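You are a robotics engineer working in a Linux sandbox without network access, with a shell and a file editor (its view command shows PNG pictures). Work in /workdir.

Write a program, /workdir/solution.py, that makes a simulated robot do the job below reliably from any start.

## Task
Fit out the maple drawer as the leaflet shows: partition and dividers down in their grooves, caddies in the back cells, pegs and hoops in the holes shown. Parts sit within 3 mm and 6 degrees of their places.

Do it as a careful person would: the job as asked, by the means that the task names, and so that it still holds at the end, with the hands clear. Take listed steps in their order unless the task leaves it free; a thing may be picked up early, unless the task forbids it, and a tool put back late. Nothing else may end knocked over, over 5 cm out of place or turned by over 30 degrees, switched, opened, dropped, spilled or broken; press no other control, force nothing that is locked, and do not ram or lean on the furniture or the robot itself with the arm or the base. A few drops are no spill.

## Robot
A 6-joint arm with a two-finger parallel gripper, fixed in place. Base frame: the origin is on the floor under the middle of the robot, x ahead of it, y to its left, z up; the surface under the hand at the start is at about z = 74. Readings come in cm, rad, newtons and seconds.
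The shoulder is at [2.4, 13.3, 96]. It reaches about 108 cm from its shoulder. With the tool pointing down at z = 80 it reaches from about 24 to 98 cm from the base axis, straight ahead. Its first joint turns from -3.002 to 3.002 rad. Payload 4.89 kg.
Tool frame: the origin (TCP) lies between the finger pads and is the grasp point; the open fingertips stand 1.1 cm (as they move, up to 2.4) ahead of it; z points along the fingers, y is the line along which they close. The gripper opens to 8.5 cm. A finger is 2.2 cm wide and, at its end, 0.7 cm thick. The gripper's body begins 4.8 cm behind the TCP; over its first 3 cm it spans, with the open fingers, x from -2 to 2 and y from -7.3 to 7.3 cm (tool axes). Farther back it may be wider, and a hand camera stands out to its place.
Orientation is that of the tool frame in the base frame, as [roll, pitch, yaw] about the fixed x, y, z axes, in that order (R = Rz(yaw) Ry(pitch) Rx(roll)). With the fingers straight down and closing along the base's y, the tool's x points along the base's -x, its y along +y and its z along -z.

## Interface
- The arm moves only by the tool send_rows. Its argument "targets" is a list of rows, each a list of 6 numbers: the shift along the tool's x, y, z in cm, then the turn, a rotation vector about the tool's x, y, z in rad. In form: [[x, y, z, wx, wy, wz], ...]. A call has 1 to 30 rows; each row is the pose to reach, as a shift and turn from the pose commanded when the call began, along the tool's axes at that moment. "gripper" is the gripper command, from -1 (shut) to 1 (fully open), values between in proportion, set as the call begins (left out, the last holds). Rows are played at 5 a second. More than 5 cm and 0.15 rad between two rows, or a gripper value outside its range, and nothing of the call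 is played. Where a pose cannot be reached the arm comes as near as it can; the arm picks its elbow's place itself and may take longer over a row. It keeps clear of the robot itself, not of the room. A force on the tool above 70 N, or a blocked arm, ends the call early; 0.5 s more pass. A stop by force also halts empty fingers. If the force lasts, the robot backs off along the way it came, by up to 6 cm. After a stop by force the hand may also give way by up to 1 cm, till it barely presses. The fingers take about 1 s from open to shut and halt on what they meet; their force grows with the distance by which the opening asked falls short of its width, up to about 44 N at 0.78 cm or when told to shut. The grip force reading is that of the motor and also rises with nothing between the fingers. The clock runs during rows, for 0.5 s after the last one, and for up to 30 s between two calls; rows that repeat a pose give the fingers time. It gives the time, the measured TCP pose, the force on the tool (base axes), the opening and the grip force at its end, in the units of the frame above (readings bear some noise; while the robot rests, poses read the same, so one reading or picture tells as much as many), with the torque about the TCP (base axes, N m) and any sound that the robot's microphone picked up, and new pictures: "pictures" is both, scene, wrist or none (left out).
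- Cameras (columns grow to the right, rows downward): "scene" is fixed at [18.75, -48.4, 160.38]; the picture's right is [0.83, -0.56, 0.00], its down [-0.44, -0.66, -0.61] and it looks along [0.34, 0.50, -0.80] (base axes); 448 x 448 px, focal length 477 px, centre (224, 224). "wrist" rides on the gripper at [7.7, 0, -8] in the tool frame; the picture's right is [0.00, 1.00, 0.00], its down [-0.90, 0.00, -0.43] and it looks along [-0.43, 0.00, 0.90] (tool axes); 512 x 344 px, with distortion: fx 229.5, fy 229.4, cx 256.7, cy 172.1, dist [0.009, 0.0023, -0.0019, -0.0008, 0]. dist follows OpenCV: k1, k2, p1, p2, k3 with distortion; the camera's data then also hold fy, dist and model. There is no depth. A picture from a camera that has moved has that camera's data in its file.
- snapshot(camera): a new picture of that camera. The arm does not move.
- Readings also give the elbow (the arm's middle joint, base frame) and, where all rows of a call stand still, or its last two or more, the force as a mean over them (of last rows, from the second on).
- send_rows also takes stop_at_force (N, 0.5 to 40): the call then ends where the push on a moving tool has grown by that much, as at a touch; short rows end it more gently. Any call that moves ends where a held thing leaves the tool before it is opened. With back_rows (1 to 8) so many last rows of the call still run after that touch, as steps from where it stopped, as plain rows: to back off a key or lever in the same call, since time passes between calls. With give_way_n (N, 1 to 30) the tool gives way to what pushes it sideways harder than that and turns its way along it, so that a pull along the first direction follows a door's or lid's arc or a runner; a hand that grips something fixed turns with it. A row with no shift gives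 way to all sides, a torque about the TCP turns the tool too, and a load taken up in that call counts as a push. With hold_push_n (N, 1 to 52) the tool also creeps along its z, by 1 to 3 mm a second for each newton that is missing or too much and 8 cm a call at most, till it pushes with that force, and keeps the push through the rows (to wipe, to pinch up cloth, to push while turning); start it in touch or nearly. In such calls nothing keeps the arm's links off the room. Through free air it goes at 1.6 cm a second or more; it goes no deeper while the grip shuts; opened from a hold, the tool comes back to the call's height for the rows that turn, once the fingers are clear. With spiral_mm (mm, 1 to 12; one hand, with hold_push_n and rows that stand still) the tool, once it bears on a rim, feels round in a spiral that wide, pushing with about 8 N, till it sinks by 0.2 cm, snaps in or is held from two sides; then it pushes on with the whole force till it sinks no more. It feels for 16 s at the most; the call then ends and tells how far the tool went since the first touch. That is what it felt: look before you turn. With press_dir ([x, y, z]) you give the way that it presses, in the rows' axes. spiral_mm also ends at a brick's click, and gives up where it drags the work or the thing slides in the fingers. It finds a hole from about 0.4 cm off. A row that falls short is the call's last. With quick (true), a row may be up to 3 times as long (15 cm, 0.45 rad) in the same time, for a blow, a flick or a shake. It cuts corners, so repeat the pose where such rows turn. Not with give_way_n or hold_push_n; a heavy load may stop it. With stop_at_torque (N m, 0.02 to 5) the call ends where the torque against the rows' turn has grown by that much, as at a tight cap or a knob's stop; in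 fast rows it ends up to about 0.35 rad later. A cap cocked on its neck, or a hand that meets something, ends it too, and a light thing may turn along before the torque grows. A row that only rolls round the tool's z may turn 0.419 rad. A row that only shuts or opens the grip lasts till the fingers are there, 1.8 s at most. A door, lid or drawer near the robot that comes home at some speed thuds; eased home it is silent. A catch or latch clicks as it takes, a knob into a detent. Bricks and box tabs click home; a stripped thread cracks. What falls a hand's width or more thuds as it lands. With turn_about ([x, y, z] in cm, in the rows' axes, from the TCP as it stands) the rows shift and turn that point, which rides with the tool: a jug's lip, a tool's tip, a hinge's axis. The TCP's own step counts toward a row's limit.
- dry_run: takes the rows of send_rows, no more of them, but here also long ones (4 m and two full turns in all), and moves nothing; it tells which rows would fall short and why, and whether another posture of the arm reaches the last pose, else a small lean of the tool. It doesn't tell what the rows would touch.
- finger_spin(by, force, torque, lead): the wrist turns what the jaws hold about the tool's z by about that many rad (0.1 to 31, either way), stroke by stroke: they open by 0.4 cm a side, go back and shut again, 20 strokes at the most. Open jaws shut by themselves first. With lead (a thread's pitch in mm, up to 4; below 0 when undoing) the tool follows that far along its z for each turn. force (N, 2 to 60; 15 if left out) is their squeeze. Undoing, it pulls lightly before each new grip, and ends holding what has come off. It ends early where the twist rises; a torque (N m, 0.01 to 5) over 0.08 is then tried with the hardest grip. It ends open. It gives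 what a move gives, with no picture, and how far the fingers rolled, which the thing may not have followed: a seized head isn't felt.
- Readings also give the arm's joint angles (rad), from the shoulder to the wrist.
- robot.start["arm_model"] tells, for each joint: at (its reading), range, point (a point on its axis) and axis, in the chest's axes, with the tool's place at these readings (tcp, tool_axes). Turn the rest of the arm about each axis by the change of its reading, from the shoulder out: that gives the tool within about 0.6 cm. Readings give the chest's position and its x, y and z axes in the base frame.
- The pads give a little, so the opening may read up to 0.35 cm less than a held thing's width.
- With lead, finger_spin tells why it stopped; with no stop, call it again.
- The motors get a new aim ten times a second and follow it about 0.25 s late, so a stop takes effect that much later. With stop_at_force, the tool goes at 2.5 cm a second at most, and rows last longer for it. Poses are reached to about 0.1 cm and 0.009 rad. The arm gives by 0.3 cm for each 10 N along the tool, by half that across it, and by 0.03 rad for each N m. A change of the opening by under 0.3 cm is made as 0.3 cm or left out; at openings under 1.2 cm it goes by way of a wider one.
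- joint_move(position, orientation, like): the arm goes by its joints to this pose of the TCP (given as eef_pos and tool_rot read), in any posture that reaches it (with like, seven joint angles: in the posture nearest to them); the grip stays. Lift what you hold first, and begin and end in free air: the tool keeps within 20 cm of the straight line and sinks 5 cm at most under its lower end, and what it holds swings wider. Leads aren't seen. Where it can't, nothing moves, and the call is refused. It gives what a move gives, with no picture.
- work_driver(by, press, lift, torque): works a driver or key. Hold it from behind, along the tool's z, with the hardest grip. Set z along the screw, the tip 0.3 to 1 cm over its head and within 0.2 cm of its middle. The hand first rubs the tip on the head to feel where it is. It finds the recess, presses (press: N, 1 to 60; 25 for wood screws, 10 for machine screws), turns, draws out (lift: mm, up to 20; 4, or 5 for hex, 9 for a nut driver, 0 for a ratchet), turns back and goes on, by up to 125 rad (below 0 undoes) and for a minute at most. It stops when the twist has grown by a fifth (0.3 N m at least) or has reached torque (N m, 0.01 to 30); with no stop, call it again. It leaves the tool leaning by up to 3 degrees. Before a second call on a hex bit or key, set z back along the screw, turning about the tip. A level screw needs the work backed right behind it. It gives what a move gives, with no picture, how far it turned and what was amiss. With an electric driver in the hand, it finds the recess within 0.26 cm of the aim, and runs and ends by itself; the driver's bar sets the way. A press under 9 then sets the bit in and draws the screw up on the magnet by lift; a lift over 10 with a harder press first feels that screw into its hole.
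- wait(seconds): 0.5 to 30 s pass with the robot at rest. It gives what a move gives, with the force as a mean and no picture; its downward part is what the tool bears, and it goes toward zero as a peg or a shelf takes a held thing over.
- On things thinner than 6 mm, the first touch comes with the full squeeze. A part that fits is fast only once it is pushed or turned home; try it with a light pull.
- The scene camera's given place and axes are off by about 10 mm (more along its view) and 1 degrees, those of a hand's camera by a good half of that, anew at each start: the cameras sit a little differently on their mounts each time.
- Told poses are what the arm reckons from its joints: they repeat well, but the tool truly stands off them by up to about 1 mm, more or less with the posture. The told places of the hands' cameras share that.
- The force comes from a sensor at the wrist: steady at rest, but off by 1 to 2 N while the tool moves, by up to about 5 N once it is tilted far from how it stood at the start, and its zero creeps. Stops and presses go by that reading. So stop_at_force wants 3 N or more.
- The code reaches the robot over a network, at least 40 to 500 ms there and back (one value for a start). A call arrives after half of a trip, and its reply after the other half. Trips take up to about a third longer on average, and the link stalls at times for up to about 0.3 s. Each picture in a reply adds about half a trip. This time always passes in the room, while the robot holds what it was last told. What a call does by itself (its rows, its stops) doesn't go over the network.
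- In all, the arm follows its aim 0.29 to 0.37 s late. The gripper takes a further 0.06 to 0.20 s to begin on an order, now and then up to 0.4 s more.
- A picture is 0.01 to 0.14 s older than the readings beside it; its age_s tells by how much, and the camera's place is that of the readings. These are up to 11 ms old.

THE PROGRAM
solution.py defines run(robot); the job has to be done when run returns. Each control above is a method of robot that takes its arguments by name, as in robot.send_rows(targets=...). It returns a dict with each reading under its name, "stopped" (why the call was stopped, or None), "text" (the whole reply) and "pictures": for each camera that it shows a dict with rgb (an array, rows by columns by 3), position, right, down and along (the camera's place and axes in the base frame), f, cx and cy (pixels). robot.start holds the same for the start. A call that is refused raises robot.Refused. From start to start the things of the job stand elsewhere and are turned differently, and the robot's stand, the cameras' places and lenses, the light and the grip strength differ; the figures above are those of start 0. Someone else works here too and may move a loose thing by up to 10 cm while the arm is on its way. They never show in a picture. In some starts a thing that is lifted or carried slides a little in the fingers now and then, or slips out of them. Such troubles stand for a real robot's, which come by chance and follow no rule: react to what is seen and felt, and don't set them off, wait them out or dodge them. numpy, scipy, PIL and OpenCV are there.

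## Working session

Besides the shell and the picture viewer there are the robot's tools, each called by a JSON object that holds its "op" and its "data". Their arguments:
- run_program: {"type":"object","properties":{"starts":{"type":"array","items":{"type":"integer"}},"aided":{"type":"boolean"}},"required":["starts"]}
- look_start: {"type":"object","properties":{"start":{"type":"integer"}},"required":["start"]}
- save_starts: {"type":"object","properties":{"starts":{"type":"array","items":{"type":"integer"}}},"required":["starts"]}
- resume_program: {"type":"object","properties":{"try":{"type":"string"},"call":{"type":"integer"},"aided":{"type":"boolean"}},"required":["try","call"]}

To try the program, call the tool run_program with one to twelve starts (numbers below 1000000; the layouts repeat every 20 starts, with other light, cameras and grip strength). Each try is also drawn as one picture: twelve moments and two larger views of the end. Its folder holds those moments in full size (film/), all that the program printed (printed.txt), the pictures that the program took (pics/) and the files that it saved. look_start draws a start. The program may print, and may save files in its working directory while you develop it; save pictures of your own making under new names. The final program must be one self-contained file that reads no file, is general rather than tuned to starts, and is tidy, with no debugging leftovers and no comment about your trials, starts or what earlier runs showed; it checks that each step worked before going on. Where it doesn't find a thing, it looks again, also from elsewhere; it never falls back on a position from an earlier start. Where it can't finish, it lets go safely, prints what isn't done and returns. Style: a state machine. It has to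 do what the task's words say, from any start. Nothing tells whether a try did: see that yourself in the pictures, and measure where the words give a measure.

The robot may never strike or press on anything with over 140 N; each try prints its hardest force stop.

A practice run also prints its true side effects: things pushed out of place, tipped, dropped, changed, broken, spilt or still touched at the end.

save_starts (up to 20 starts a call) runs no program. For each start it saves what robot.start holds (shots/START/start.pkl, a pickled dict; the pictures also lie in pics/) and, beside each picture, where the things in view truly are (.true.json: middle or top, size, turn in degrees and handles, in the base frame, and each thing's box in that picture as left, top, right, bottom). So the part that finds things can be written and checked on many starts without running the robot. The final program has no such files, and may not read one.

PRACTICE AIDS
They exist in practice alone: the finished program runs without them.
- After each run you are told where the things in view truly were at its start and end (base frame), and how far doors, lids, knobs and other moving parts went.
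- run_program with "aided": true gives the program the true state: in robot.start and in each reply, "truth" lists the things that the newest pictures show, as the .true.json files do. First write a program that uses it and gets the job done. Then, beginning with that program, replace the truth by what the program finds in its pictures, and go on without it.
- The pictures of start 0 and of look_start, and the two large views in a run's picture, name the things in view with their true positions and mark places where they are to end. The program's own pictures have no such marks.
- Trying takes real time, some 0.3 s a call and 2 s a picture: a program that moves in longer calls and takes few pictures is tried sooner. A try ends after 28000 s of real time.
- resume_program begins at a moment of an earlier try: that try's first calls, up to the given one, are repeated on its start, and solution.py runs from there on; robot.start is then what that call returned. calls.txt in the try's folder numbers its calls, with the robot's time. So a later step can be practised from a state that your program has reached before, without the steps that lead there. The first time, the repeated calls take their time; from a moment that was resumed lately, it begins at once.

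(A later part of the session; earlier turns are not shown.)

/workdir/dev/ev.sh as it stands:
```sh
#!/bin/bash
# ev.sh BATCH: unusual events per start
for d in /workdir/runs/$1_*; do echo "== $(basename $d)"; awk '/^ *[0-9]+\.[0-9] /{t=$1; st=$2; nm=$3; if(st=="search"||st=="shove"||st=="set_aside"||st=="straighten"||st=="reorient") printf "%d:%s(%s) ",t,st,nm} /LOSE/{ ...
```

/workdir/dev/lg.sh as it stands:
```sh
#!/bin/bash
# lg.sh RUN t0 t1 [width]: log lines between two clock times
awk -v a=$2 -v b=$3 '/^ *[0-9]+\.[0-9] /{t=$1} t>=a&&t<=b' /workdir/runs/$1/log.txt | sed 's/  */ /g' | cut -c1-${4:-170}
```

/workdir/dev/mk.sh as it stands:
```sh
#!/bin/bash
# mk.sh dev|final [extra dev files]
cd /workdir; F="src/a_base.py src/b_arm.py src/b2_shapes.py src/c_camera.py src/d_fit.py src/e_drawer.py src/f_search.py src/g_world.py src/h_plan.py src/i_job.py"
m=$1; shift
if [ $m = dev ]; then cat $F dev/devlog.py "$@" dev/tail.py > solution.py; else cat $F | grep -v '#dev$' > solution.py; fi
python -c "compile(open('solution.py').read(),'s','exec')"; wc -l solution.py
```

{"op": "run_program", "data": {"starts": [197,198,199,200,201,202,203,204,205,206,207,208]}}

```text
start 197: the program ran to its end; ended at 622 s after 363 calls; force stops 0; side effects: none; picture: runs/028_start197/film.png
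truly, at the start (base frame, cm): maple drawer box middle [53.2, 9.8, 78.3], turned -91.0 degrees; grooved partition middle [52.5, 36.1, 77.8], turned 0.0 degrees; long divider middle [52.5, 40.3, 77.6], turned 0.0 degrees; cross divider middle [52.5, 48.7, 77.6], turned 0.0 degrees; long divider middle [52.5, 44.5, 77.6], turned 0.0 degrees; cross divider middle [52.5, 52.9, 77.6], turned 0.0 degrees; plate peg middle [73.8, -23.3, 77.7], turned -75.0 degrees; plate peg middle [36.8, -15.6, 77.7], turned -174.0 degrees; plate peg middle [42.0, -15.1, 77.7], turned 165.0 degrees; plate peg middle [46.8, -18.6, 77.7], turned 38.0 degrees; lid hoop middle [56.0, -24.0, 79.1], turned -90.0 degrees; lid hoop middle [61.0, -24.0, 79.1], turned -90.0 degrees; lid hoop middle [66.0, -24.0, 79.1], turned -90.0 degrees; lift-out caddy middle [38.1, -34.2, 77.7], turned -73.0 degrees; lift-out caddy middle [37.4, -24.7, 77.7], turned -108.0 degrees; lift-out caddy middle [60.8, -41.1, 77.7], turned -124.0 degrees
truly, at the end (base frame, cm): maple drawer box middle [53.2, 9.8, 78.3], turned -91.0 degrees; grooved partition middle [55.1, 9.4, 78.2], turned -1.0 degrees; long divider middle [55.2, 16.3, 78.0], turned -1.0 degrees; cross divider middle [59.7, 19.4, 78.0], turned 89.0 degrees; long divider middle [55.3, 22.7, 78.0], turned -1.0 degrees; cross divider middle [50.9, 19.6, 78.0], turned 89.0 degrees; plate peg middle [44.9, -2.2, 79.0], turned -55.0 degrees; plate peg middle [45.0, 6.4, 79.0], turned 176.0 degrees; plate peg middle [53.0, 6.3, 79.0], turned 137.0 degrees; plate peg middle [52.9, -2.4, 79.0], turned 105.0 degrees; lid hoop middle [56.9, -0.2, 79.8], turned -91.0 degrees; lid hoop middle [60.9, -0.3, 79.8], turned -91.0 degrees; lid hoop middle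 [64.9, -0.4, 79.8], turned -91.0 degrees; lift-out caddy middle [64.0, 19.3, 78.9], turned -91.0 degrees; lift-out caddy middle [63.9, 12.7, 78.9], turned -91.0 degrees; lift-out caddy middle [64.1, 25.7, 78.9], turned -91.0 degrees
All parts sit in their places.

start 198: the program ran to its end; ended at 634 s after 363 calls; force stops 0; side effects: none; picture: runs/028_start198/film.png
truly, at the start (base frame, cm): maple drawer box middle [71.6, 5.0, 78.3], turned -90.0 degrees; grooved partition middle [72.5, 31.1, 77.8], turned 0.0 degrees; long divider middle [72.5, 35.3, 77.6], turned 0.0 degrees; cross divider middle [72.5, 43.7, 77.6], turned 0.0 degrees; long divider middle [72.5, 39.5, 77.6], turned 0.0 degrees; cross divider middle [72.5, 47.9, 77.6], turned 0.0 degrees; plate peg middle [91.3, 11.7, 77.7], turned 116.0 degrees; plate peg middle [52.3, -9.7, 77.7], turned -150.0 degrees; plate peg middle [72.8, -45.2, 77.7], turned 149.0 degrees; plate peg middle [54.6, -41.3, 77.7], turned 134.0 degrees; lid hoop middle [76.0, -29.0, 79.1], turned -90.0 degrees; lid hoop middle [81.0, -29.0, 79.1], turned -90.0 degrees; lid hoop middle [86.0, -29.0, 79.1], turned -90.0 degrees; lift-out caddy middle [59.2, -21.1, 77.7], turned -85.0 degrees; lift-out caddy middle [60.6, -29.9, 77.7], turned -10.0 degrees; lift-out caddy middle [63.5, -42.9, 77.7], turned -78.0 degrees
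truly, at the end (base frame, cm): maple drawer box middle [71.6, 5.0, 78.3], turned -90.0 degrees; grooved partition middle [73.5, 4.6, 78.2], turned 0.0 degrees; long divider middle [73.5, 11.4, 78.0], turned 0.0 degrees; cross divider middle [77.9, 14.7, 78.0], turned 90.0 degrees; long divider middle [73.6, 17.9, 78.0], turned 0.0 degrees; cross divider middle [69.1, 14.7, 78.0], turned 90.0 degrees; plate peg middle [71.5, -7.2, 79.0], turned 148.0 degrees; plate peg middle [71.5, 1.4, 79.0], turned 166.0 degrees; plate peg middle [63.5, -7.2, 79.0], turned -178.0 degrees; plate peg middle [63.5, 1.4, 79.0], turned 165.0 degrees; lid hoop middle [79.5, -5.0, 79.8], turned -90.0 degrees; lid hoop middle [83.5, -5.1, 79.8], turned -90.0 degrees; lid hoop middle [75.5, -5.1, 79.8], turned -90.0 degrees; lift-out caddy middle [82.1, 8.1, 78.9], turned -90.0 degrees; lift-out caddy middle [82.2, 14.7, 78.9], turned -90.0 degrees; lift-out caddy middle [82.3, 21.2, 78.9], turned -90.0 degrees
All parts sit in their places.

start 199: the program ran to its end; ended at 653 s after 347 calls; force stops 0; side effects: none; picture: runs/028_start199/film.png
truly, at the start (base frame, cm): maple drawer box middle [50.5, 10.4, 78.3], turned -90.0 degrees; grooved partition middle [52.5, 36.1, 77.8], turned 0.0 degrees; long divider middle [52.5, 40.3, 77.6], turned 0.0 degrees; cross divider middle [52.5, 48.7, 77.6], turned 0.0 degrees; long divider middle [52.5, 44.5, 77.6], turned 0.0 degrees; cross divider middle [52.5, 52.9, 77.6], turned 0.0 degrees; plate peg middle [72.0, 5.3, 77.7], turned -151.0 degrees; plate peg middle [42.4, -18.6, 77.7], turned 60.0 degrees; plate peg middle [40.0, -24.7, 77.7], turned 149.0 degrees; plate peg middle [34.3, -27.8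, 77.7], turned -132.0 degrees; lid hoop middle [56.0, -24.0, 79.1], turned -90.0 degrees; lid hoop middle [61.0, -24.0, 79.1], turned -90.0 degrees; lid hoop middle [66.0, -24.0, 79.1], turned -90.0 degrees; lift-out caddy middle [36.7, -17.0, 77.7], turned 2.0 degrees; lift-out caddy middle [38.8, -34.9, 77.7], turned 93.0 degrees; lift-out caddy middle [58.5, -41.3, 77.7], turned -51.0 degrees
truly, at the end (base frame, cm): maple drawer box middle [50.5, 10.4, 78.3], turned -90.0 degrees; grooved partition middle [52.4, 10.0, 78.2], turned 0.0 degrees; long divider middle [52.4, 16.9, 78.0], turned 0.0 degrees; cross divider middle [56.8, 20.0, 78.0], turned 90.0 degrees; long divider middle [52.4, 23.3, 78.0], turned 0.0 degrees; cross divider middle [48.0, 20.0, 78.0], turned 90.0 degrees; plate peg middle [50.3, 6.8, 79.0], turned 154.0 degrees; plate peg middle [50.3, -1.8, 79.0], turned 136.0 degrees; plate peg middle [42.3, 6.8, 79.0], turned -171.0 degrees; plate peg middle [42.3, -1.8, 79.0], turned -94.0 degrees; lid hoop middle [58.3, 0.3, 79.8], turned -90.0 degrees; lid hoop middle [62.4, 0.3, 79.8], turned -90.0 degrees; lid hoop middle [54.3, 0.3, 79.8], turned -90.0 degrees; lift-out caddy middle [61.0, 13.4, 78.9], turned 90.0 degrees; lift-out caddy middle [61.1, 20.0, 78.9], turned 90.0 degrees; lift-out caddy middle [61.0, 26.5, 78.9], turned -90.0 degrees
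All parts sit in their places.

start 200: the program ran to its end; ended at 667 s after 414 calls; force stops 0; side effects: none; picture: runs/028_start200/film.png
truly, at the start (base frame, cm): maple drawer box middle [51.6, 15.0, 78.3], turned -90.0 degrees; grooved partition middle [52.5, 41.1, 77.8], turned 0.0 degrees; long divider middle [52.5, 45.3, 77.6], turned 0.0 degrees; cross divider middle [52.5, 53.7, 77.6], turned 0.0 degrees; long divider middle [52.5, 49.5, 77.6], turned 0.0 degrees; cross divider middle [52.5, 57.9, 77.6], turned 0.0 degrees; plate peg middle [32.7, 2.1, 77.7], turned -155.0 degrees; plate peg middle [74.6, -26.0, 77.7], turned 91.0 degrees; plate peg middle [69.8, -18.7, 77.7], turned -12.0 degrees; plate peg middle [57.9, -33.3, 75.0], turned -1.0 degrees; lid hoop middle [56.0, -19.0, 79.1], turned -90.0 degrees; lid hoop middle [61.0, -19.0, 79.1], turned -90.0 degrees; lid hoop middle [66.0, -19.0, 79.1], turned -90.0 degrees; lift-out caddy middle [37.9, -11.5, 77.7], turned -95.0 degrees; lift-out caddy middle [41.4, -18.9, 77.7], turned -89.0 degrees; lift-out caddy middle [42.2, -30.1, 77.7], turned -111.0 degrees
truly, at the end (base frame, cm): maple drawer box middle [51.6, 15.0, 78.3], turned -90.0 degrees; grooved partition middle [53.5, 14.6, 78.2], turned 0.0 degrees; long divider middle [53.5, 21.5, 78.0], turned 0.0 degrees; cross divider middle [57.9, 24.7, 78.0], turned 90.0 degrees; long divider middle [53.5, 27.9, 78.0], turned 0.0 degrees; cross divider middle [49.1, 24.7, 78.0], turned 90.0 degrees; plate peg middle [51.5, 11.4, 79.0], turned -49.0 degrees; plate peg middle [43.5, 2.8, 79.0], turned 128.0 degrees; plate peg middle [51.5, 2.8, 79.0], turned -15.0 degrees; plate peg middle [43.5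, 11.4, 79.0], turned -169.0 degrees; lid hoop middle [55.5, 5.0, 79.8], turned -90.0 degrees; lid hoop middle [59.5, 5.0, 79.8], turned -90.0 degrees; lid hoop middle [63.5, 5.0, 79.8], turned -90.0 degrees; lift-out caddy middle [62.2, 18.2, 78.9], turned -90.0 degrees; lift-out caddy middle [62.2, 24.6, 78.9], turned -90.0 degrees; lift-out caddy middle [62.2, 31.1, 78.9], turned -90.0 degrees
All parts sit in their places.

start 201: the program ran to its end; ended at 586 s after 331 calls; force stops 0; side effects: none; picture: runs/028_start201/film.png
truly, at the start (base frame, cm): maple drawer box middle [51.6, 15.0, 78.3], turned -90.0 degrees; grooved partition middle [52.5, 41.1, 77.8], turned 0.0 degrees; long divider middle [52.5, 45.3, 77.6], turned 0.0 degrees; cross divider middle [52.5, 53.7, 77.6], turned 0.0 degrees; long divider middle [52.5, 49.5, 77.6], turned 0.0 degrees; cross divider middle [52.5, 57.9, 77.6], turned 0.0 degrees; plate peg middle [73.1, -14.5, 77.7], turned -115.0 degrees; plate peg middle [74.1, 2.4, 77.7], turned 128.0 degrees; plate peg middle [74.2, -5.2, 77.7], turned 55.0 degrees; plate peg middle [72.8, -10.2, 77.7], turned -120.0 degrees; lid hoop middle [56.0, -19.0, 79.1], turned -90.0 degrees; lid hoop middle [61.0, -19.0, 79.1], turned -90.0 degrees; lid hoop middle [66.0, -19.0, 79.1], turned -90.0 degrees; lift-out caddy middle [56.3, -36.3, 77.7], turned -122.0 degrees; lift-out caddy middle [40.9, -16.7, 77.7], turned -99.0 degrees; lift-out caddy middle [37.7, -28.9, 77.7], turned 9.0 degrees
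truly, at the end (base frame, cm): maple drawer box middle [51.6, 15.0, 78.3], turned -90.0 degrees; grooved partition middle [53.5, 14.6, 78.2], turned 0.0 degrees; long divider middle [53.5, 21.5, 78.0], turned 0.0 degrees; cross divider middle [57.8, 24.7, 78.0], turned 90.0 degrees; long divider middle [53.5, 27.9, 78.0], turned 0.0 degrees; cross divider middle [49.1, 24.6, 78.0], turned 90.0 degrees; plate peg middle [43.5, 2.8, 79.0], turned -100.0 degrees; plate peg middle [51.5, 11.4, 79.0], turned -169.0 degrees; plate peg middle [51.5, 2.8, 79.0], turned 39.0 degrees; plate peg middle [43.5, 11.4, 79.0], turned -74.0 degrees; lid hoop middle [59.5, 5.0, 79.8], turned -90.0 degrees; lid hoop middle [63.5, 5.0, 79.8], turned -90.0 degrees; lid hoop middle [55.5, 4.9, 79.8], turned -90.0 degrees; lift-out caddy middle [62.1, 31.1, 78.9], turned -90.0 degrees; lift-out caddy middle [62.2, 18.1, 78.9], turned -90.0 degrees; lift-out caddy middle [62.2, 24.6, 78.9], turned 90.0 degrees
All parts sit in their places.

start 202: the program ran to its end; ended at 635 s after 358 calls; force stops 0; side effects: none; picture: runs/028_start202/film.png
truly, at the start (base frame, cm): maple drawer box middle [60.3, 9.6, 78.3], turned -90.0 degrees; grooved partition middle [62.5, 36.1, 77.8], turned 0.0 degrees; long divider middle [62.5, 40.3, 77.6], turned 0.0 degrees; cross divider middle [62.5, 48.7, 77.6], turned 0.0 degrees; long divider middle [62.5, 44.5, 77.6], turned 0.0 degrees; cross divider middle [62.5, 52.9, 77.6], turned 0.0 degrees; plate peg middle [42.7, -15.8, 77.7], turned 75.0 degrees; plate peg middle [46.9, -29.3, 77.7], turned -120.0 degrees; plate peg middle [76.2, -39.3, 77.7], turned -167.0 degrees; plate peg middle [87.6, -21.6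, 77.7], turned -166.0 degrees; lid hoop middle [66.0, -24.0, 79.1], turned -90.0 degrees; lid hoop middle [71.0, -24.0, 79.1], turned -90.0 degrees; lid hoop middle [76.0, -24.0, 79.1], turned -90.0 degrees; lift-out caddy middle [51.1, -18.1, 77.7], turned 68.0 degrees; lift-out caddy middle [65.8, -42.2, 77.7], turned -3.0 degrees; lift-out caddy middle [51.1, -40.8, 77.7], turned -3.0 degrees
truly, at the end (base frame, cm): maple drawer box middle [60.3, 9.6, 78.3], turned -90.0 degrees; grooved partition middle [62.2, 9.2, 78.2], turned 0.0 degrees; long divider middle [62.2, 16.0, 78.0], turned 0.0 degrees; cross divider middle [66.6, 19.3, 78.0], turned 90.0 degrees; long divider middle [62.2, 22.4, 78.0], turned 0.0 degrees; cross divider middle [57.8, 19.2, 78.0], turned 90.0 degrees; plate peg middle [60.3, 6.0, 79.0], turned 158.0 degrees; plate peg middle [60.3, -2.6, 79.0], turned -106.0 degrees; plate peg middle [52.3, -2.6, 79.0], turned -145.0 degrees; plate peg middle [52.2, 5.9, 79.0], turned -153.0 degrees; lid hoop middle [68.3, -0.4, 79.8], turned -90.0 degrees; lid hoop middle [72.3, -0.4, 79.8], turned -90.0 degrees; lid hoop middle [64.3, -0.4, 79.8], turned -90.0 degrees; lift-out caddy middle [70.9, 12.7, 78.9], turned 90.0 degrees; lift-out caddy middle [71.0, 19.3, 78.9], turned 90.0 degrees; lift-out caddy middle [70.9, 25.7, 78.9], turned 90.0 degrees
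All parts sit in their places.

start 203: the program ran to its end; ended at 823 s after 390 calls; force stops 0; side effects: none; picture: runs/028_start203/film.png
truly, at the start (base frame, cm): maple drawer box middle [54.6, 9.3, 78.3], turned -90.0 degrees; grooved partition middle [57.5, 36.1, 77.8], turned 0.0 degrees; long divider middle [57.5, 40.3, 77.6], turned 0.0 degrees; cross divider middle [57.5, 48.7, 77.6], turned 0.0 degrees; long divider middle [57.5, 44.5, 77.6], turned 0.0 degrees; cross divider middle [57.5, 52.9, 77.6], turned 0.0 degrees; plate peg middle [78.1, -9.4, 77.7], turned 46.0 degrees; plate peg middle [50.9, -36.0, 77.7], turned 10.0 degrees; plate peg middle [40.2, -35.5, 77.7], turned 47.0 degrees; plate peg middle [74.4, -4.7, 77.7], turned -41.0 degrees; lid hoop middle [61.0, -24.0, 79.1], turned -90.0 degrees; lid hoop middle [66.0, -24.0, 79.1], turned -90.0 degrees; lid hoop middle [71.0, -24.0, 79.1], turned -90.0 degrees; lift-out caddy middle [47.5, -17.3, 77.7], turned -82.0 degrees; lift-out caddy middle [44.9, -26.8, 77.7], turned -168.0 degrees; lift-out caddy middle [68.6, -39.6, 77.7], turned -142.0 degrees
truly, at the end (base frame, cm): maple drawer box middle [54.6, 9.3, 78.3], turned -90.0 degrees; grooved partition middle [56.7, 8.9, 78.2], turned 0.0 degrees; long divider middle [56.6, 15.8, 78.0], turned 0.0 degrees; cross divider middle [60.9, 19.1, 78.0], turned 91.0 degrees; long divider middle [56.5, 22.2, 78.0], turned 0.0 degrees; cross divider middle [52.1, 19.0, 78.0], turned 91.0 degrees; plate peg middle [54.6, -2.8, 79.0], turned 31.0 degrees; plate peg middle [46.7, -2.9, 79.0], turned -18.0 degrees; plate peg middle [46.6, 5.7, 79.0], turned 70.0 degrees; plate peg middle [54.6, 5.8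, 79.0], turned 21.0 degrees; lid hoop middle [62.6, -0.7, 79.8], turned -89.0 degrees; lid hoop middle [66.6, -0.6, 79.8], turned -89.0 degrees; lid hoop middle [58.6, -0.7, 79.8], turned -90.0 degrees; lift-out caddy middle [65.2, 12.5, 78.9], turned -90.0 degrees; lift-out caddy middle [65.1, 19.1, 78.9], turned -89.0 degrees; lift-out caddy middle [65.2, 25.5, 78.9], turned -90.0 degrees
All parts sit in their places.

start 204: the program ran to its end; ended at 1267 s after 704 calls; force stops 0; side effects: none; picture: runs/028_start204/film.png
truly, at the start (base frame, cm): maple drawer box middle [71.6, 5.0, 78.3], turned -90.0 degrees; grooved partition middle [72.5, 31.1, 77.8], turned 0.0 degrees; long divider middle [72.5, 35.3, 77.6], turned 0.0 degrees; cross divider middle [72.5, 43.7, 77.6], turned 0.0 degrees; long divider middle [72.5, 39.5, 77.6], turned 0.0 degrees; cross divider middle [72.5, 47.9, 77.6], turned 0.0 degrees; plate peg middle [99.4, -26.5, 77.7], turned 162.0 degrees; plate peg middle [63.9, -46.9, 77.7], turned 26.0 degrees; plate peg middle [56.8, -32.6, 77.7], turned -89.0 degrees; plate peg middle [67.2, -19.5, 77.7], turned 139.0 degrees; lid hoop middle [76.0, -29.0, 79.1], turned -90.0 degrees; lid hoop middle [81.0, -29.0, 79.1], turned -90.0 degrees; lid hoop middle [86.0, -29.0, 79.1], turned -90.0 degrees; lift-out caddy middle [58.5, -24.2, 77.7], turned 103.0 degrees; lift-out caddy middle [82.9, -47.2, 77.7], turned -110.0 degrees; lift-out caddy middle [60.9, -39.6, 77.7], turned 52.0 degrees
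truly, at the end (base frame, cm): maple drawer box middle [71.6, 5.0, 78.3], turned -90.0 degrees; grooved partition middle [73.6, 4.6, 78.2], turned 0.0 degrees; long divider middle [73.5, 11.5, 78.0], turned 0.0 degrees; cross divider middle [77.9, 14.7, 78.0], turned 90.0 degrees; long divider middle [73.5, 17.9, 78.0], turned 0.0 degrees; cross divider middle [69.2, 14.7, 78.0], turned 90.0 degrees; plate peg middle [63.5, -7.2, 79.0], turned 171.0 degrees; plate peg middle [63.5, 1.4, 79.0], turned 125.0 degrees; plate peg middle [71.5, -7.2, 79.0], turned -70.0 degrees; plate peg middle [71.5, 1.4, 79.0], turned 150.0 degrees; lid hoop middle [79.5, -5.1, 79.8], turned -90.0 degrees; lid hoop middle [83.5, -5.1, 79.8], turned -90.0 degrees; lid hoop middle [75.5, -5.1, 79.8], turned -90.0 degrees; lift-out caddy middle [82.2, 8.0, 78.9], turned 90.0 degrees; lift-out caddy middle [82.2, 21.1, 78.9], turned -90.0 degrees; lift-out caddy middle [82.2, 14.6, 78.9], turned 90.0 degrees
All parts sit in their places.

start 205: the program ran to its end; ended at 590 s after 342 calls; force stops 0; side effects: none; picture: runs/028_start205/film.png
truly, at the start (base frame, cm): maple drawer box middle [65.6, 20.3, 78.3], turned -92.0 degrees; grooved partition middle [67.5, 46.1, 77.8], turned 0.0 degrees; long divider middle [67.5, 50.3, 77.6], turned 0.0 degrees; cross divider middle [67.5, 58.7, 77.6], turned 0.0 degrees; long divider middle [67.5, 54.5, 77.6], turned 0.0 degrees; cross divider middle [67.5, 62.9, 77.6], turned 0.0 degrees; plate peg middle [49.2, -13.7, 77.7], turned 124.0 degrees; plate peg middle [86.4, -16.0, 77.7], turned 6.0 degrees; plate peg middle [71.2, -28.6, 77.7], turned 96.0 degrees; plate peg middle [72.5, -35.4, 77.7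], turned -17.0 degrees; lid hoop middle [71.0, -14.0, 79.1], turned -90.0 degrees; lid hoop middle [76.0, -14.0, 79.1], turned -90.0 degrees; lid hoop middle [81.0, -14.0, 79.1], turned -90.0 degrees; lift-out caddy middle [53.0, -6.4, 77.7], turned -96.0 degrees; lift-out caddy middle [57.0, -18.3, 77.7], turned -101.0 degrees; lift-out caddy middle [53.3, -35.2, 77.7], turned 23.0 degrees
truly, at the end (base frame, cm): maple drawer box middle [65.6, 20.3, 78.3], turned -92.0 degrees; grooved partition middle [67.5, 19.8, 78.2], turned -2.0 degrees; long divider middle [67.7, 26.7, 78.0], turned -2.0 degrees; cross divider middle [72.2, 29.8, 78.0], turned 88.0 degrees; long divider middle [67.9, 33.1, 78.0], turned -2.0 degrees; cross divider middle [63.4, 30.0, 78.0], turned 88.0 degrees; plate peg middle [65.3, 16.7, 79.0], turned 74.0 degrees; plate peg middle [65.1, 8.1, 79.0], turned 62.0 degrees; plate peg middle [57.3, 17.0, 79.0], turned 124.0 degrees; plate peg middle [57.1, 8.4, 79.0], turned 9.0 degrees; lid hoop middle [73.1, 10.0, 79.8], turned -92.0 degrees; lid hoop middle [77.1, 9.9, 79.8], turned -92.0 degrees; lid hoop middle [69.1, 10.1, 79.8], turned -92.0 degrees; lift-out caddy middle [76.3, 23.1, 78.9], turned -92.0 degrees; lift-out caddy middle [76.5, 29.7, 78.9], turned -92.0 degrees; lift-out caddy middle [76.6, 36.0, 78.9], turned 88.0 degrees
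All parts sit in their places.

start 206: the program ran to its end; ended at 871 s after 400 calls; force stops 0; side effects: none; picture: runs/028_start206/film.png
truly, at the start (base frame, cm): maple drawer box middle [59.4, 9.5, 78.3], turned -90.0 degrees; grooved partition middle [57.5, 36.1, 77.8], turned 0.0 degrees; long divider middle [57.5, 40.3, 77.6], turned 0.0 degrees; cross divider middle [57.5, 48.7, 77.6], turned 0.0 degrees; long divider middle [57.5, 44.5, 77.6], turned 0.0 degrees; cross divider middle [57.5, 52.9, 77.6], turned 0.0 degrees; plate peg middle [78.8, -14.7, 77.7], turned -10.0 degrees; plate peg middle [38.1, -23.6, 77.7], turned -32.0 degrees; plate peg middle [39.8, -38.7, 77.7], turned -52.0 degrees; plate peg middle [83.1, -16.1, 77.7], turned 91.0 degrees; lid hoop middle [61.0, -24.0, 79.1], turned -90.0 degrees; lid hoop middle [66.0, -24.0, 79.1], turned -90.0 degrees; lid hoop middle [71.0, -24.0, 79.1], turned -90.0 degrees; lift-out caddy middle [45.0, -17.2, 77.7], turned -79.0 degrees; lift-out caddy middle [46.7, -26.7, 77.7], turned -74.0 degrees; lift-out caddy middle [47.1, -38.6, 77.7], turned 158.0 degrees
truly, at the end (base frame, cm): maple drawer box middle [59.4, 9.5, 78.3], turned -90.0 degrees; grooved partition middle [61.2, 9.0, 78.2], turned -1.0 degrees; long divider middle [61.3, 15.9, 78.0], turned 0.0 degrees; cross divider middle [65.7, 19.0, 78.0], turned 89.0 degrees; long divider middle [61.4, 22.3, 78.0], turned 0.0 degrees; cross divider middle [56.9, 19.1, 78.0], turned 89.0 degrees; plate peg middle [59.3, 5.9, 79.0], turned 64.0 degrees; plate peg middle [51.3, 5.9, 79.0], turned -2.0 degrees; plate peg middle [51.2, -2.7, 79.0], turned 4.0 degrees; plate peg middle [59.2, -2.7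, 79.0], turned 89.0 degrees; lid hoop middle [63.2, -0.7, 79.8], turned -91.0 degrees; lid hoop middle [67.2, -0.7, 79.8], turned -90.0 degrees; lid hoop middle [71.2, -0.6, 79.8], turned -90.0 degrees; lift-out caddy middle [69.9, 12.5, 78.9], turned -91.0 degrees; lift-out caddy middle [69.9, 19.0, 78.9], turned -91.0 degrees; lift-out caddy middle [70.1, 25.6, 78.9], turned 89.0 degrees
All parts sit in their places.

start 207: the program ran to its end; ended at 667 s after 323 calls; force stops 0; side effects: none; picture: runs/028_start207/film.png
truly, at the start (base frame, cm): maple drawer box middle [61.6, 10.0, 78.3], turned -90.0 degrees; grooved partition middle [62.5, 36.1, 77.8], turned 0.0 degrees; long divider middle [62.5, 40.3, 77.6], turned 0.0 degrees; cross divider middle [62.5, 48.7, 77.6], turned 0.0 degrees; long divider middle [62.5, 44.5, 77.6], turned 0.0 degrees; cross divider middle [62.5, 52.9, 77.6], turned 0.0 degrees; plate peg middle [71.6, -35.2, 77.7], turned -167.0 degrees; plate peg middle [88.3, -21.3, 77.7], turned -12.0 degrees; plate peg middle [82.2, -5.8, 77.7], turned -56.0 degrees; plate peg middle [81.7, -10.7, 77.7], turned 127.0 degrees; lid hoop middle [66.0, -24.0, 79.1], turned -90.0 degrees; lid hoop middle [71.0, -24.0, 79.1], turned -90.0 degrees; lid hoop middle [76.0, -24.0, 79.1], turned -90.0 degrees; lift-out caddy middle [49.6, -18.3, 77.7], turned -34.0 degrees; lift-out caddy middle [65.2, -43.2, 77.7], turned -88.0 degrees; lift-out caddy middle [47.4, -34.5, 77.7], turned 80.0 degrees
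truly, at the end (base frame, cm): maple drawer box middle [61.6, 10.0, 78.3], turned -90.0 degrees; grooved partition middle [63.5, 9.6, 78.2], turned 0.0 degrees; long divider middle [63.5, 16.5, 78.0], turned 0.0 degrees; cross divider middle [67.9, 19.7, 78.0], turned 90.0 degrees; long divider middle [63.5, 22.9, 78.0], turned 0.0 degrees; cross divider middle [59.1, 19.6, 78.0], turned 90.0 degrees; plate peg middle [53.5, -2.2, 79.0], turned -146.0 degrees; plate peg middle [53.5, 6.4, 79.0], turned 3.0 degrees; plate peg middle [61.5, 6.5, 79.0], turned -100.0 degrees; plate peg middle [61.5, -2.2, 79.0], turned 153.0 degrees; lid hoop middle [65.5, 0.0, 79.8], turned -90.0 degrees; lid hoop middle [69.5, 0.0, 79.8], turned -90.0 degrees; lid hoop middle [73.5, 0.0, 79.8], turned -90.0 degrees; lift-out caddy middle [72.2, 13.2, 78.9], turned -90.0 degrees; lift-out caddy middle [72.2, 26.2, 78.9], turned -90.0 degrees; lift-out caddy middle [72.3, 19.7, 78.9], turned 90.0 degrees
All parts sit in their places.

start 208: the program ran to its end; ended at 593 s after 344 calls; force stops 0; side effects: none; picture: runs/028_start208/film.png
truly, at the start (base frame, cm): maple drawer box middle [72.3, 5.0, 78.3], turned 90.0 degrees; grooved partition middle [72.5, 31.1, 77.8], turned 0.0 degrees; long divider middle [72.5, 35.3, 77.6], turned 0.0 degrees; cross divider middle [72.5, 43.7, 77.6], turned 0.0 degrees; long divider middle [72.5, 39.5, 77.6], turned 0.0 degrees; cross divider middle [72.5, 47.9, 77.6], turned 0.0 degrees; plate peg middle [79.2, -43.1, 77.7], turned -72.0 degrees; plate peg middle [92.2, -41.9, 77.7], turned -155.0 degrees; plate peg middle [97.2, -13.5, 77.7], turned -136.0 degrees; plate peg middle [67.8, -45.1,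 77.7], turned 171.0 degrees; lid hoop middle [76.0, -29.0, 79.1], turned -90.0 degrees; lid hoop middle [81.0, -29.0, 79.1], turned -90.0 degrees; lid hoop middle [86.0, -29.0, 79.1], turned -90.0 degrees; lift-out caddy middle [59.2, -20.9, 77.7], turned -91.0 degrees; lift-out caddy middle [61.4, -30.3, 77.7], turned 89.0 degrees; lift-out caddy middle [60.8, -38.2, 77.7], turned -92.0 degrees
truly, at the end (base frame, cm): maple drawer box middle [72.3, 5.0, 78.3], turned 90.0 degrees; grooved partition middle [70.4, 5.4, 78.2], turned -180.0 degrees; long divider middle [70.5, -1.4, 78.0], turned 0.0 degrees; cross divider middle [66.1, -4.7, 78.0], turned -90.0 degrees; long divider middle [70.5, -7.8, 78.0], turned 0.0 degrees; cross divider middle [74.9, -4.6, 78.0], turned -89.0 degrees; plate peg middle [72.3, 17.2, 79.0], turned -17.0 degrees; plate peg middle [80.4, 8.7, 79.0], turned -128.0 degrees; plate peg middle [72.4, 8.6, 79.0], turned -90.0 degrees; plate peg middle [80.3, 17.3, 79.0], turned -159.0 degrees; lid hoop middle [60.3, 15.0, 79.8], turned -90.0 degrees; lid hoop middle [64.3, 15.1, 79.8], turned -90.0 degrees; lid hoop middle [68.3, 15.1, 79.8], turned -89.0 degrees; lift-out caddy middle [61.8, 1.9, 78.9], turned -89.0 degrees; lift-out caddy middle [61.9, -4.7, 78.9], turned 91.0 degrees; lift-out caddy middle [62.0, -11.1, 78.9], turned -90.0 degrees
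All parts sit in their places.
```

```bash
cd /workdir; dev/ev.sh 028; dev/mk.sh final
```

```text
== 028_start197
134:straighten(long) 263:straighten(cross) 
== 028_start198

== 028_start199
217:straighten(cross) 
== 028_start200

== 028_start201

== 028_start202

== 028_start203
[LOSE in carry slip] 668:search(peg) 731:set_aside(peg) 
== 028_start204
189:straighten(cross) 229:straighten(cross) 271:straighten(cross) 283:set_aside(cross) 361:straighten(cross) 396:straighten(cross) 429:straighten(cross) 440:set_aside(cross) 548:straighten(cross) 588:straighten(cross) 631:straighten(cross) 643:set_aside(cross) 1093:set_aside(peg) 
== 028_start205
[LOSE in approach] 276:search(caddy) 
== 028_start206
266:straighten(cross) [LOSE in carry slip] 458:search(hoop) [LOSE in carry slip] 706:search(peg) 769:set_aside(peg) 
== 028_start207

== 028_start208
207:straighten(cross) 
2167 solution.py
```

```bash
cd /workdir; dev/lg.sh 028_start204 100 420 200 | grep -v "track board\|track leaflet" | cut -c1-190
```

```text
 102.8 choose partition [73.56 4.57 88.61] w 2.11
 chose 0
 chose 1 [72.53 35.24 77.57] [-0. 0. 1.] True [72.52 39.45 77.57] [-0. -0. 1.] True
 102.8 approach long divider [73.56 4.57 88.61] w 2.11
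 plan cost 0.25 grip [ 0. 0. -0.01] lean 0.00 open 2.8 roll 0.31
 track long sup 0.89 col 0.89 n 159 step [-0.06 0.04 0. ] 0.000 err [0. 0. 0.]
 107.3 grasp long divider [72.54 35.27 86.87] w 2.74
 at pick [ 0.05 0.01 -0.07 -0.62 0.69 -2.96] 
 track long sup 0.87 col 0.59 n 104 step [-0.02 0.01 -0. ] 0.000 err [0. 0. 0.]
 closed 0.81 step [ 0.07 0.02 -0.07 -0. 0. -0. ]
 114.0 carry long divider [72.52 35.27 80.32] w 0.81
 118.0 align long divider [73.67 11.38 90.55] w 0.81
 held long *0.58 [-0. -0. -0. 0.04] 0.58 [-0.09 -0. 0. -0.22] 0.58 [-0. -0. 0.01 -0.15] err [0. 0. 0.]
 drawer edges [0.03 0.03 1.43] sup 0.88 n 186 [23] [-0.01 -0.03 -1.72]
 off [-0.03 0.02 -2.5 ] [1.6 0. 2.23]
 held long 0.59 [ 0. -0. 0. 0.04] 0.54 [ 0.86 -0.01 0. -0.2 ] *0.68 [-0. -0.01 0.04 -0.12] err [0. 0. 0.]
 drawer edges [0.04 0.05 2.87] sup 0.86 n 143 [21] [-0.04 -0.06 -2.2 ]
 off [-0.05 -0.01 0.04] [0.6 0.12 2.85]
 120.7 insert long divider [73.68 11.4 88.05] w 0.81
 down -0.09 [-0. 0.02] [1.1 0.3 1.5] [-0.05, 0.25, 0.04] stopped in row 14: the force on the tool changed b
 128.0 centre long divider [73.63 11.42 80.7 ] w 0.81
 drawer edges [0.1 0.12 2.64] sup 0.96 n 40 [6] 
 centre -0.03
 128.0 release long divider [73.63 11.42 80.7 ] w 0.81
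 drawer edges [0.02 0.07 1.59] sup 0.86 n 163 [21] [-0.04 -0.07 -1.8 ]
 sits long sup 0.85 col 0.51 [-0.01 0.04 0.02]
 131.6 choose long divider [73.6 11.44 88.19] w 1.81
 chose 0
 chose 1 [72.52 39.45 77.57] [-0. -0. 1.] True
 131.6 approach long divider [73.6 11.44 88.19] w 1.81
 plan cost 0.26 grip [ 0. 0. -0.01] lean 0.00 open 2.8 roll 0.36
 track long sup 0.90 col 0.89 n 159 step [-0.01 0.05 0. ] 0.001 err [0. 0. 0.]
 136.2 grasp long divider [72.53 39.47 86.86] w 2.74
 at pick [-0.03 0.03 0.03 -0.85 1.81 -2.57] 
 track long sup 0.80 col 0.67 n 106 step [-0.01 -0.01 0. ] 0.001 err [0. 0. 0.]
 closed 0.81 step [-0.02 0.03 0.03 -0. 0. -0. ]
 142.7 carry long divider [72.47 39.46 80.4 ] w 0.81
 146.5 align long divider [73.57 17.72 90.6 ] w 0.81
 held long 0.60 [ 0.01 0.01 0. -0.1 ] 0.61 [ 0.11 0.01 -0. 0.17] *0.75 [ 0. 0.01 0.16 -0.01] err [0. 0. 0.]
 drawer edges [-0.03 0.07 -0.08] sup 0.90 n 170 [11] [ 0.02 -0.01 -1.16]
 off [-0.02 0.11 -2.3 ] [0.59 1.65 1.51]
 held long *0.59 [-0.01 -0.02 -0.01 0.09] 0.66 [-0.1 -0.02 0. 0.09] 0.59 [-0. -0.02 -0.04 0.15] err [0. 0. 0.]
 drawer edges [ 0.02 -0.01 1.9 ] sup 0.92 n 145 [7] 
 off [-0.03 0.02 -0.01] [0.59 1.56 3.4 ]
 148.1 insert long divider [73.55 17.82 88.31] w 0.81
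 down -0.22 [ 0.01 -0.02] [0.7 0.3 0.5] [-0.05, -0.02, 0.01] stopped in row 14: the force on the tool changed b
 155.4 centre long divider [73.52 17.83 80.78] w 0.81
 drawer edges [0.15 0.04 4.67] sup 0.87 n 66 [0] 
 centre -0.10
 drawer edges [-0.07 -0.02 -1.42] sup 0.89 n 65 [0] 
 centre 0.00
 157.3 release long divider [73.63 17.84 80.82] w 0.81
 drawer edges [-0.08 -0.04 -2.2 ] sup 0.90 n 163 [7] 
 sits long sup 0.87 col 0.62 [ 0.05 0.02 -0. ]
 161.5 choose long divider [73.61 17.86 88.28] w 1.81
 chose 0
 chose 1 [72.55 43.64 77.58] [-0. -0. 1.] True [72.56 47.85 77.58] [-0. -0. 1.] True
 161.5 approach cross divider [73.61 17.86 88.28] w 1.81
 plan cost 1.40 grip [ 1.3 0. -0.01] lean 0.00 open 2.8 roll 0.42
 track cross sup 0.93 col 0.96 n 104 step [-0.03 0.05 -0. ] 0.000 err [0. 0. 0.]
 165.8 grasp cross divider [71.18 43.61 86.85] w 2.74
 at pick [ 0.01 -0.03 -0.01 -0.75 2.55 -2.42] 
 track cross sup 0.90 col 0.84 n 76 step [ 0.04 0.01 -0. ] 0.000 err [0. 0. 0.]
 closed 0.81 step [-0.03 -0.02 -0.01 -0. 0. -0. ]
 172.5 carry cross divider [71.23 43.72 80.37] w 0.81
 177.9 align cross divider [77.99 13.31 89.43] w 0.81
 held cross 0.65 [-0. 0.03 0. 0.04] *0.79 [0.55 0.03 0. 0.03] 0.65 [ 0. 0.03 0.22 -0.08] err [0. 0. 0.]
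 drawer edges [-0.02 0.02 -0.86] sup 0.85 n 233 [6] 
 off [-0.03 0.57 -1.32] [-0.06 -5.6 2.23]
 held cross 0.47 [-0. -0.01 0. 0. ] *0.78 [ 0.34 -0.01 0. 0.06] 0.70 [-0. -0.02 1.05 -0.03] err [0. 0. 0.]
 drawer edges [0.01 0.01 0.71] sup 0.83 n 215 [0] 
 off [-0.05 0.34 0.02] [3.01 0.59 4.27]
 held cross 0.45 [-0. 0.03 0. 0.02] *0.74 [-0.19 0.03 0. 0.06] 0.46 [0. 0.03 0.24 0.15] err [0. 0. 0.]
 drawer edges [-0.03 -0.02 -0.04] sup 0.85 n 218 [0] 
 off [ 0.03 -0.23 -0.07] [-1.94 -1.6 -2.57]
 184.0 insert cross divider [77.92 14.26 88.18] w 0.81
 down 5.85 [ 0.01 -0.06] [ 0.4 0.3 -0.3] [-0.05, 0.06, 0.01] stopped in row 9: the force on the tool changed by
 189.7 straighten cross divider [77.95 14.04 90.95] w 0.81
 on rim 0.05 [-0.15 0.69 4.92] 
 196.1 carry cross divider [86.82 4.32 86.94] w 0.81
 199.3 align cross divider [77.96 14.06 89.66] w 0.81
 held cross 0.46 [ 0. -0.04 -0. 0.05] *0.78 [ 0.25 -0.04 -0. 0.07] 0.44 [ 0.01 -0.04 0.63 0.01] err [0. 0. 0.]
 drawer edges [ 0.02 0. -0.85] sup 0.83 n 247 [0] 
 off [-0.02 0.22 -1.4 ] [-5.89 -3.58 5.67]
 held cross 0.44 [-0. 0.01 -0. 0.16] *0.77 [-0.23 0.01 -0. 0.16] 0.46 [0. 0.01 0.42 0.04] err [0. 0. 0.]
 drawer edges [0.02 0.02 0.95] sup 0.84 n 217 [0] 
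 off [ 0. -0.2 0.01] [-5.72 3.58 -0.14]
 202.3 insert cross divider [77.95 14.27 88.24] w 0.81
 down 3.32 [ 0.02 -0.04] [ 1. -0.5 1.6] [0.1, 0.03, -0.04] stopped in row 7: the force on the tool changed by
 searched 3.32 [-0. 0.04] [0.6 0.1 4.6] [-0.04, 0.09, -0.01] 
 down 3.32 [0.01 0.04] [0.7 0.2 1.2] [-0.09, 0.04, 0.0] stopped in row 3: the force on the tool changed by
 searched 3.30 [-0. 0.03] [-0.8 0.3 4.9] [-0.13, 0.18, -0.02] 
 down 3.29 [-0.01 0.03] [0.9 0.3 0.8] [-0.09, 0.08, 0.01] stopped in row 3: the force on the tool changed by
 searched 3.27 [0.02 0.02] [-1.9 -0.5 5. ] [-0.06, 0.14, 0.03] 
 down 3.22 [0.02 0.03] [0.3 0. 1. ] [-0.1, 0.05, 0.0] stopped in row 3: the force on the tool changed by
 229.4 straighten cross divider [77.91 14.08 91.06] w 0.81
 on rim -0.43 [0.26 1.04 4.36] 
 235.8 carry cross divider [86.84 4.36 86.6 ] w 0.81
 239.0 align cross divider [77.88 14.03 89.31] w 0.81
 held cross 0.46 [ 0. -0. -0. 0.14] *0.77 [ 0.21 -0. 0. 0.05] 0.44 [0. 0. 0.23 0.07] err [0. 0. 0.]
 drawer edges [-0.02 -0.03 -0.7 ] sup 0.83 n 244 [0] 
 off [ 0.06 0.22 -1.39] [-1.66 -1.59 3.05]
 held cross 0.44 [ 0. 0.05 -0. 0.1 ] *0.77 [-0.27 0.05 -0. 0.17] 0.45 [0. 0.06 0.21 0.1 ] err [0. 0. 0.]
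 drawer edges [-0.02 0.03 0.8 ] sup 0.82 n 213 [0] 
 off [ 0.05 -0.18 0.05] [ 0.53 -1.59 3.85]
 held cross 0.45 [ 0. -0.03 -0. 0.16] *0.77 [ 0.32 -0.02 -0. 0.13] 0.59 [0.01 0.04 1.29 0.06] err [0. 0. 0.]
 drawer edges [ 0.01 -0.01 0.37] sup 0.83 n 214 [0] 
 off [ 0. 0.32 -0.04] [-7.32 -3.59 2.21]
 held cross 0.44 [ 0. 0. -0. 0.09] *0.78 [-0.26 0. -0. 0.21] 0.43 [0. 0.01 0.21 0.14] err [0. 0. 0.]
 drawer edges [-0. 0.01 -0.54] sup 0.81 n 214 [0] 
 off [-0.03 -0.22 -0. ] [-7.11 -3.59 1.76]
 245.2 insert cross divider [77.99 14.3 87.92] w 0.81
 down 5.75 [-0.02 -0.04] [0.7 0.2 0. ] [-0.05, 0.11, 0.01] stopped in row 10: the force on the tool changed b
 searched 5.65 [0.02 0.03] [ 0.5 -0.2 0. ] [0.03, 0.11, 0.01] 
 down 5.40 [ 0.05 -0.01] [0.6 0.1 0.4] [-0.04, 0.08, 0.0] stopped in row 3: the force on the tool changed by
 searched 5.21 [-0.04 0.03] [0.4 0.4 0. ] [-0.03, 0.12, 0.0] 
 down 3.56 [-0.06 0.02] [ 0.8 -0.2 1.6] [-0.08, 0.06, 0.02] stopped in row 6: the force on the tool changed by
 searched 3.58 [-0.06 0.03] [-1. 0.6 5. ] [-0.08, 0.15, -0.01] 
 down 3.57 [-0.05 0.02] [0.8 0. 1.2] [0.05, 0.1, -0.02] stopped in row 3: the force on the tool changed by
 271.8 straighten cross divider [77.97 14.07 90.62] w 0.81
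 on rim -0.10 [-0.47 0.7 4.54] 
 277.9 carry cross divider [86.89 4.34 86.6 ] w 0.81
 283.2 set_aside cross divider [71.87 35.13 89.51] w 0.81
 held cross *0.46 [ 0. -0.04 -0. 0.07] 0.59 [-0.62 -0.04 -0. 0.09] 0.48 [ 0. -0.03 0.2 0.1 ] err [0. 0. 0.]
 drawer edges [ 0.01 -0.03 -0.6 ] sup 0.82 n 200 [0] 
 held cross 0.49 [-0. 0.03 -0. 0.12] *0.63 [-0.65 0.03 -0. 0.18] 0.50 [0. 0.03 0.17 0.15] err [0. 0. 0.]
 drawer edges [ 0.02 0.01 -0.87] sup 0.88 n 87 [0] 
 aside -0.19 [0. 0. 1.] [-0.8 -0.2 2.7] stopped in row 9: the force on the tool changed by
 track cross sup 0.72 col 0.55 n 494 step [ 0.11 -0.04 -0.06] 0.004 err [0. 0. 0.]
 311.6 choose cross divider [76.32 33.02 99.54] w 1.81
 chose 0
 chose 1 [72.62 35.22 77.57] [-0. 0. 1.] True [72.56 47.85 77.58] [-0. -0. 1.] True
 311.6 approach cross divider [76.32 33.02 99.54] w 1.81
 plan cost 1.37 grip [ 1.3 0. -0.01] lean 0.00 open 2.8 roll 0.32
 track cross sup 0.94 col 0.88 n 103 step [-0.02 -0. -0. ] 0.002 err [0. 0. 0.]
 319.9 grasp cross divider [71.3 35.25 86.85] w 2.66
 at pick [-0.06 0. -0.01 -0.11 -3.33 1.07] 
 track cross sup 0.79 col 0.83 n 74 step [ 0.02 0.01 -0. ] 0.001 err [0. 0. 0.]
 closed 0.81 step [-0.08 0.01 -0.01 -0. -0. 0. ]
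 326.5 carry cross divider [71.24 35.22 80.35] w 0.81
 331.9 align cross divider [78. 13.24 89.55] w 0.81
 held cross 0.65 [-0. 0.02 0. -0.37] *0.83 [ 0.15 0.02 -0. -0.28] 0.71 [-0. -0.02 1.09 -0.12] err [0. 0. 0.]
 drawer edges [-0.02 0.02 1.41] sup 0.86 n 230 [6] 
 off [-0.05 0.22 -1.44] [ 0.28 -1.58 0.89]
 held cross 0.41 [0. 0.02 0. 0.06] *0.80 [0.54 0.02 0. 0.02] 0.44 [-0. 0.02 0.41 0.1 ] err [0. 0. 0.]
 drawer edges [-0.03 -0.01 0.15] sup 0.87 n 208 [6] 
 off [-0.02 0.53 0. ] [ 0.32 -1.57 1.22]
 held cross 0.43 [-0. 0.02 0. 0. ] *0.81 [-0.16 0.02 0. 0.08] 0.47 [-0. 0.02 0.24 0.13] err [0. 0. 0.]
 drawer edges [-0.02 -0.02 -0.77] sup 0.83 n 216 [0] 
 off [-0.03 -0.14 0.02] [ 0.37 -1.58 0.43]
 334.9 insert cross divider [77.98 13.96 88.08] w 0.81
 down 3.38 [ 0.04 -0.05] [ 0.5 -0.2 2. ] [-0.09, 0.02, 0.03] stopped in row 7: the force on the tool changed by
 searched 3.39 [-0.08 0.07] [-0.6 -0.3 4.7] [0.03, 0.07, -0.02] 
 down 3.38 [-0.09 0.06] [ 0.6 -0.3 0.8] [-0.02, 0.04, -0.03] stopped in row 3: the force on the tool changed by
 searched 3.35 [0.03 0.01] [-1.9 -0.1 4.9] [-0.04, 0.06, 0.0] 
 down 3.35 [ 0.03 -0. ] [-0.2 0. 1.3] [-0.09, -0.05, 0.01] stopped in row 3: the force on the tool changed by
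 searched 3.32 [-0.03 -0.04] [-2.5 0. 5.4] [-0.02, 0.11, 0.01] 
 down 3.34 [-0.01 -0.09] [0.2 0.7 0.9] [-0.12, 0.03, -0.01] stopped in row 3: the force on the tool changed by
 361.8 straighten cross divider [77.94 13.77 90.84] w 0.81
 on rim -0.24 [-0.36 0.22 4.76] 
 368.1 carry cross divider [86.9 4.11 86.64] w 0.81
 371.3 align cross divider [77.93 13.89 89.27] w 0.81
 held cross *0.77 [ 0. -0.06 -0. 0.19] 0.78 [ 0.37 -0.06 -0. 0.22] 0.74 [ 0. -0.04 0.43 0.09] err [0. 0. 0.]
 drawer edges [ 0.03 -0.03 -0.37] sup 0.83 n 242 [0] 
 off [ 0. -0.1 -1.31] [-7.46 -3.57 3.12]
 held cross 0.47 [ 0. 0.03 -0. 0.19] *0.79 [ 0.32 0.03 -0. 0.2 ] 0.58 [ 0.01 -0.08 2.1 0.04] err [0. 0. 0.]
 drawer edges [-0.01 0.04 0.46] sup 0.85 n 211 [0] 
 off [-0.03 0.37 0.02] [-7.27 -3.58 3.7 ]
 held cross 0.46 [ 0. 0.01 -0. 0.18] *0.79 [ 0.2 0.02 -0. 0.04] 0.47 [0. 0.01 0.22 0.1 ] err [0. 0. 0.]
 drawer edges [0.01 0.02 0.65] sup 0.82 n 213 [0] 
 off [0.03 0.21 0.05] [-5.23 -0.59 2.5 ]
 375.9 insert cross divider [77.93 14.17 87.91] w 0.81
 down 5.76 [ 0.02 -0. ] [0.6 0.1 0.1] [-0.03, 0.08, 0.0] stopped in row 10: the force on the tool changed b
 searched 5.67 [-0.03 0.03] [-0.5 0.3 0.5] [-0.04, -0.03, 0.01] 
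 down 3.60 [-0.05 -0.04] [ 0.8 -0.1 1.7] [0.05, 0.05, -0.03] stopped in row 7: the force on the tool changed by
 searched 3.63 [0.06 0.01] [-1.8 -0.7 4.2] [0.05, 0.05, 0.04] 
 down 3.62 [ 0.07 -0.02] [ 0. -0.1 0.9] [0.04, 0.02, 0.05] stopped in row 3: the force on the tool changed by
 396.3 straighten cross divider [78. 14.42 90.69] w 0.81
 on rim -0.14 [-0.28 0.58 4.49] 
 402.6 carry cross divider [86.87 4.71 86.6 ] w 0.81
 405.8 align cross divider [77.9 14.37 89.3 ] w 0.81
 held cross 0.40 [ 0. 0.02 -0. 0.16] *0.79 [-0.32 0.02 -0. 0.13] 0.54 [0. 0.01 0.4 0.17] err [0. 0. 0.]
 drawer edges [-0.03 -0.02 -0.65] sup 0.82 n 246 [0] 
 off [ 0.06 -0.33 -1.38] [-3.07 -6.6 -6.1 ]
 held cross 0.44 [ 0. -0.08 -0. 0.16] *0.80 [ 0.23 -0.08 0. 0.03] 0.46 [-0. -0.08 0.4 0.05] err [0. 0. 0.]
 drawer edges [0.06 0.02 0.3 ] sup 0.79 n 212 [0] 
 off [-0.02 0.26 -0.01] [ 0.92 -3.59 2.33]
 408.8 insert cross divider [77.96 14.03 87.93] w 0.81
 down 5.82 [-0.02 -0.06] [ 0. -0.1 -0.5] [0.0, -0.01, 0.0] stopped in row 10: the force on the tool changed b
 searched 5.71 [-0.04 -0.01] [ 0.2 0.1 -0.1] [0.04, 0.06, 0.02] 
 down 3.60 [0.06 0.01] [ 0.2 -0.3 1.8] [0.1, 0.01, 0.0] stopped in row 7: the force on the tool changed by
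 searched 3.61 [-0.06 -0.03] [-1.1 0.6 4.8] [-0.06, 0.12, 0.0] 
 down 3.61 [-0.06 -0.05] [0.9 0.4 1. ] [0.03, 0.06, -0.05] stopped in row 3: the force on the tool changed by
```

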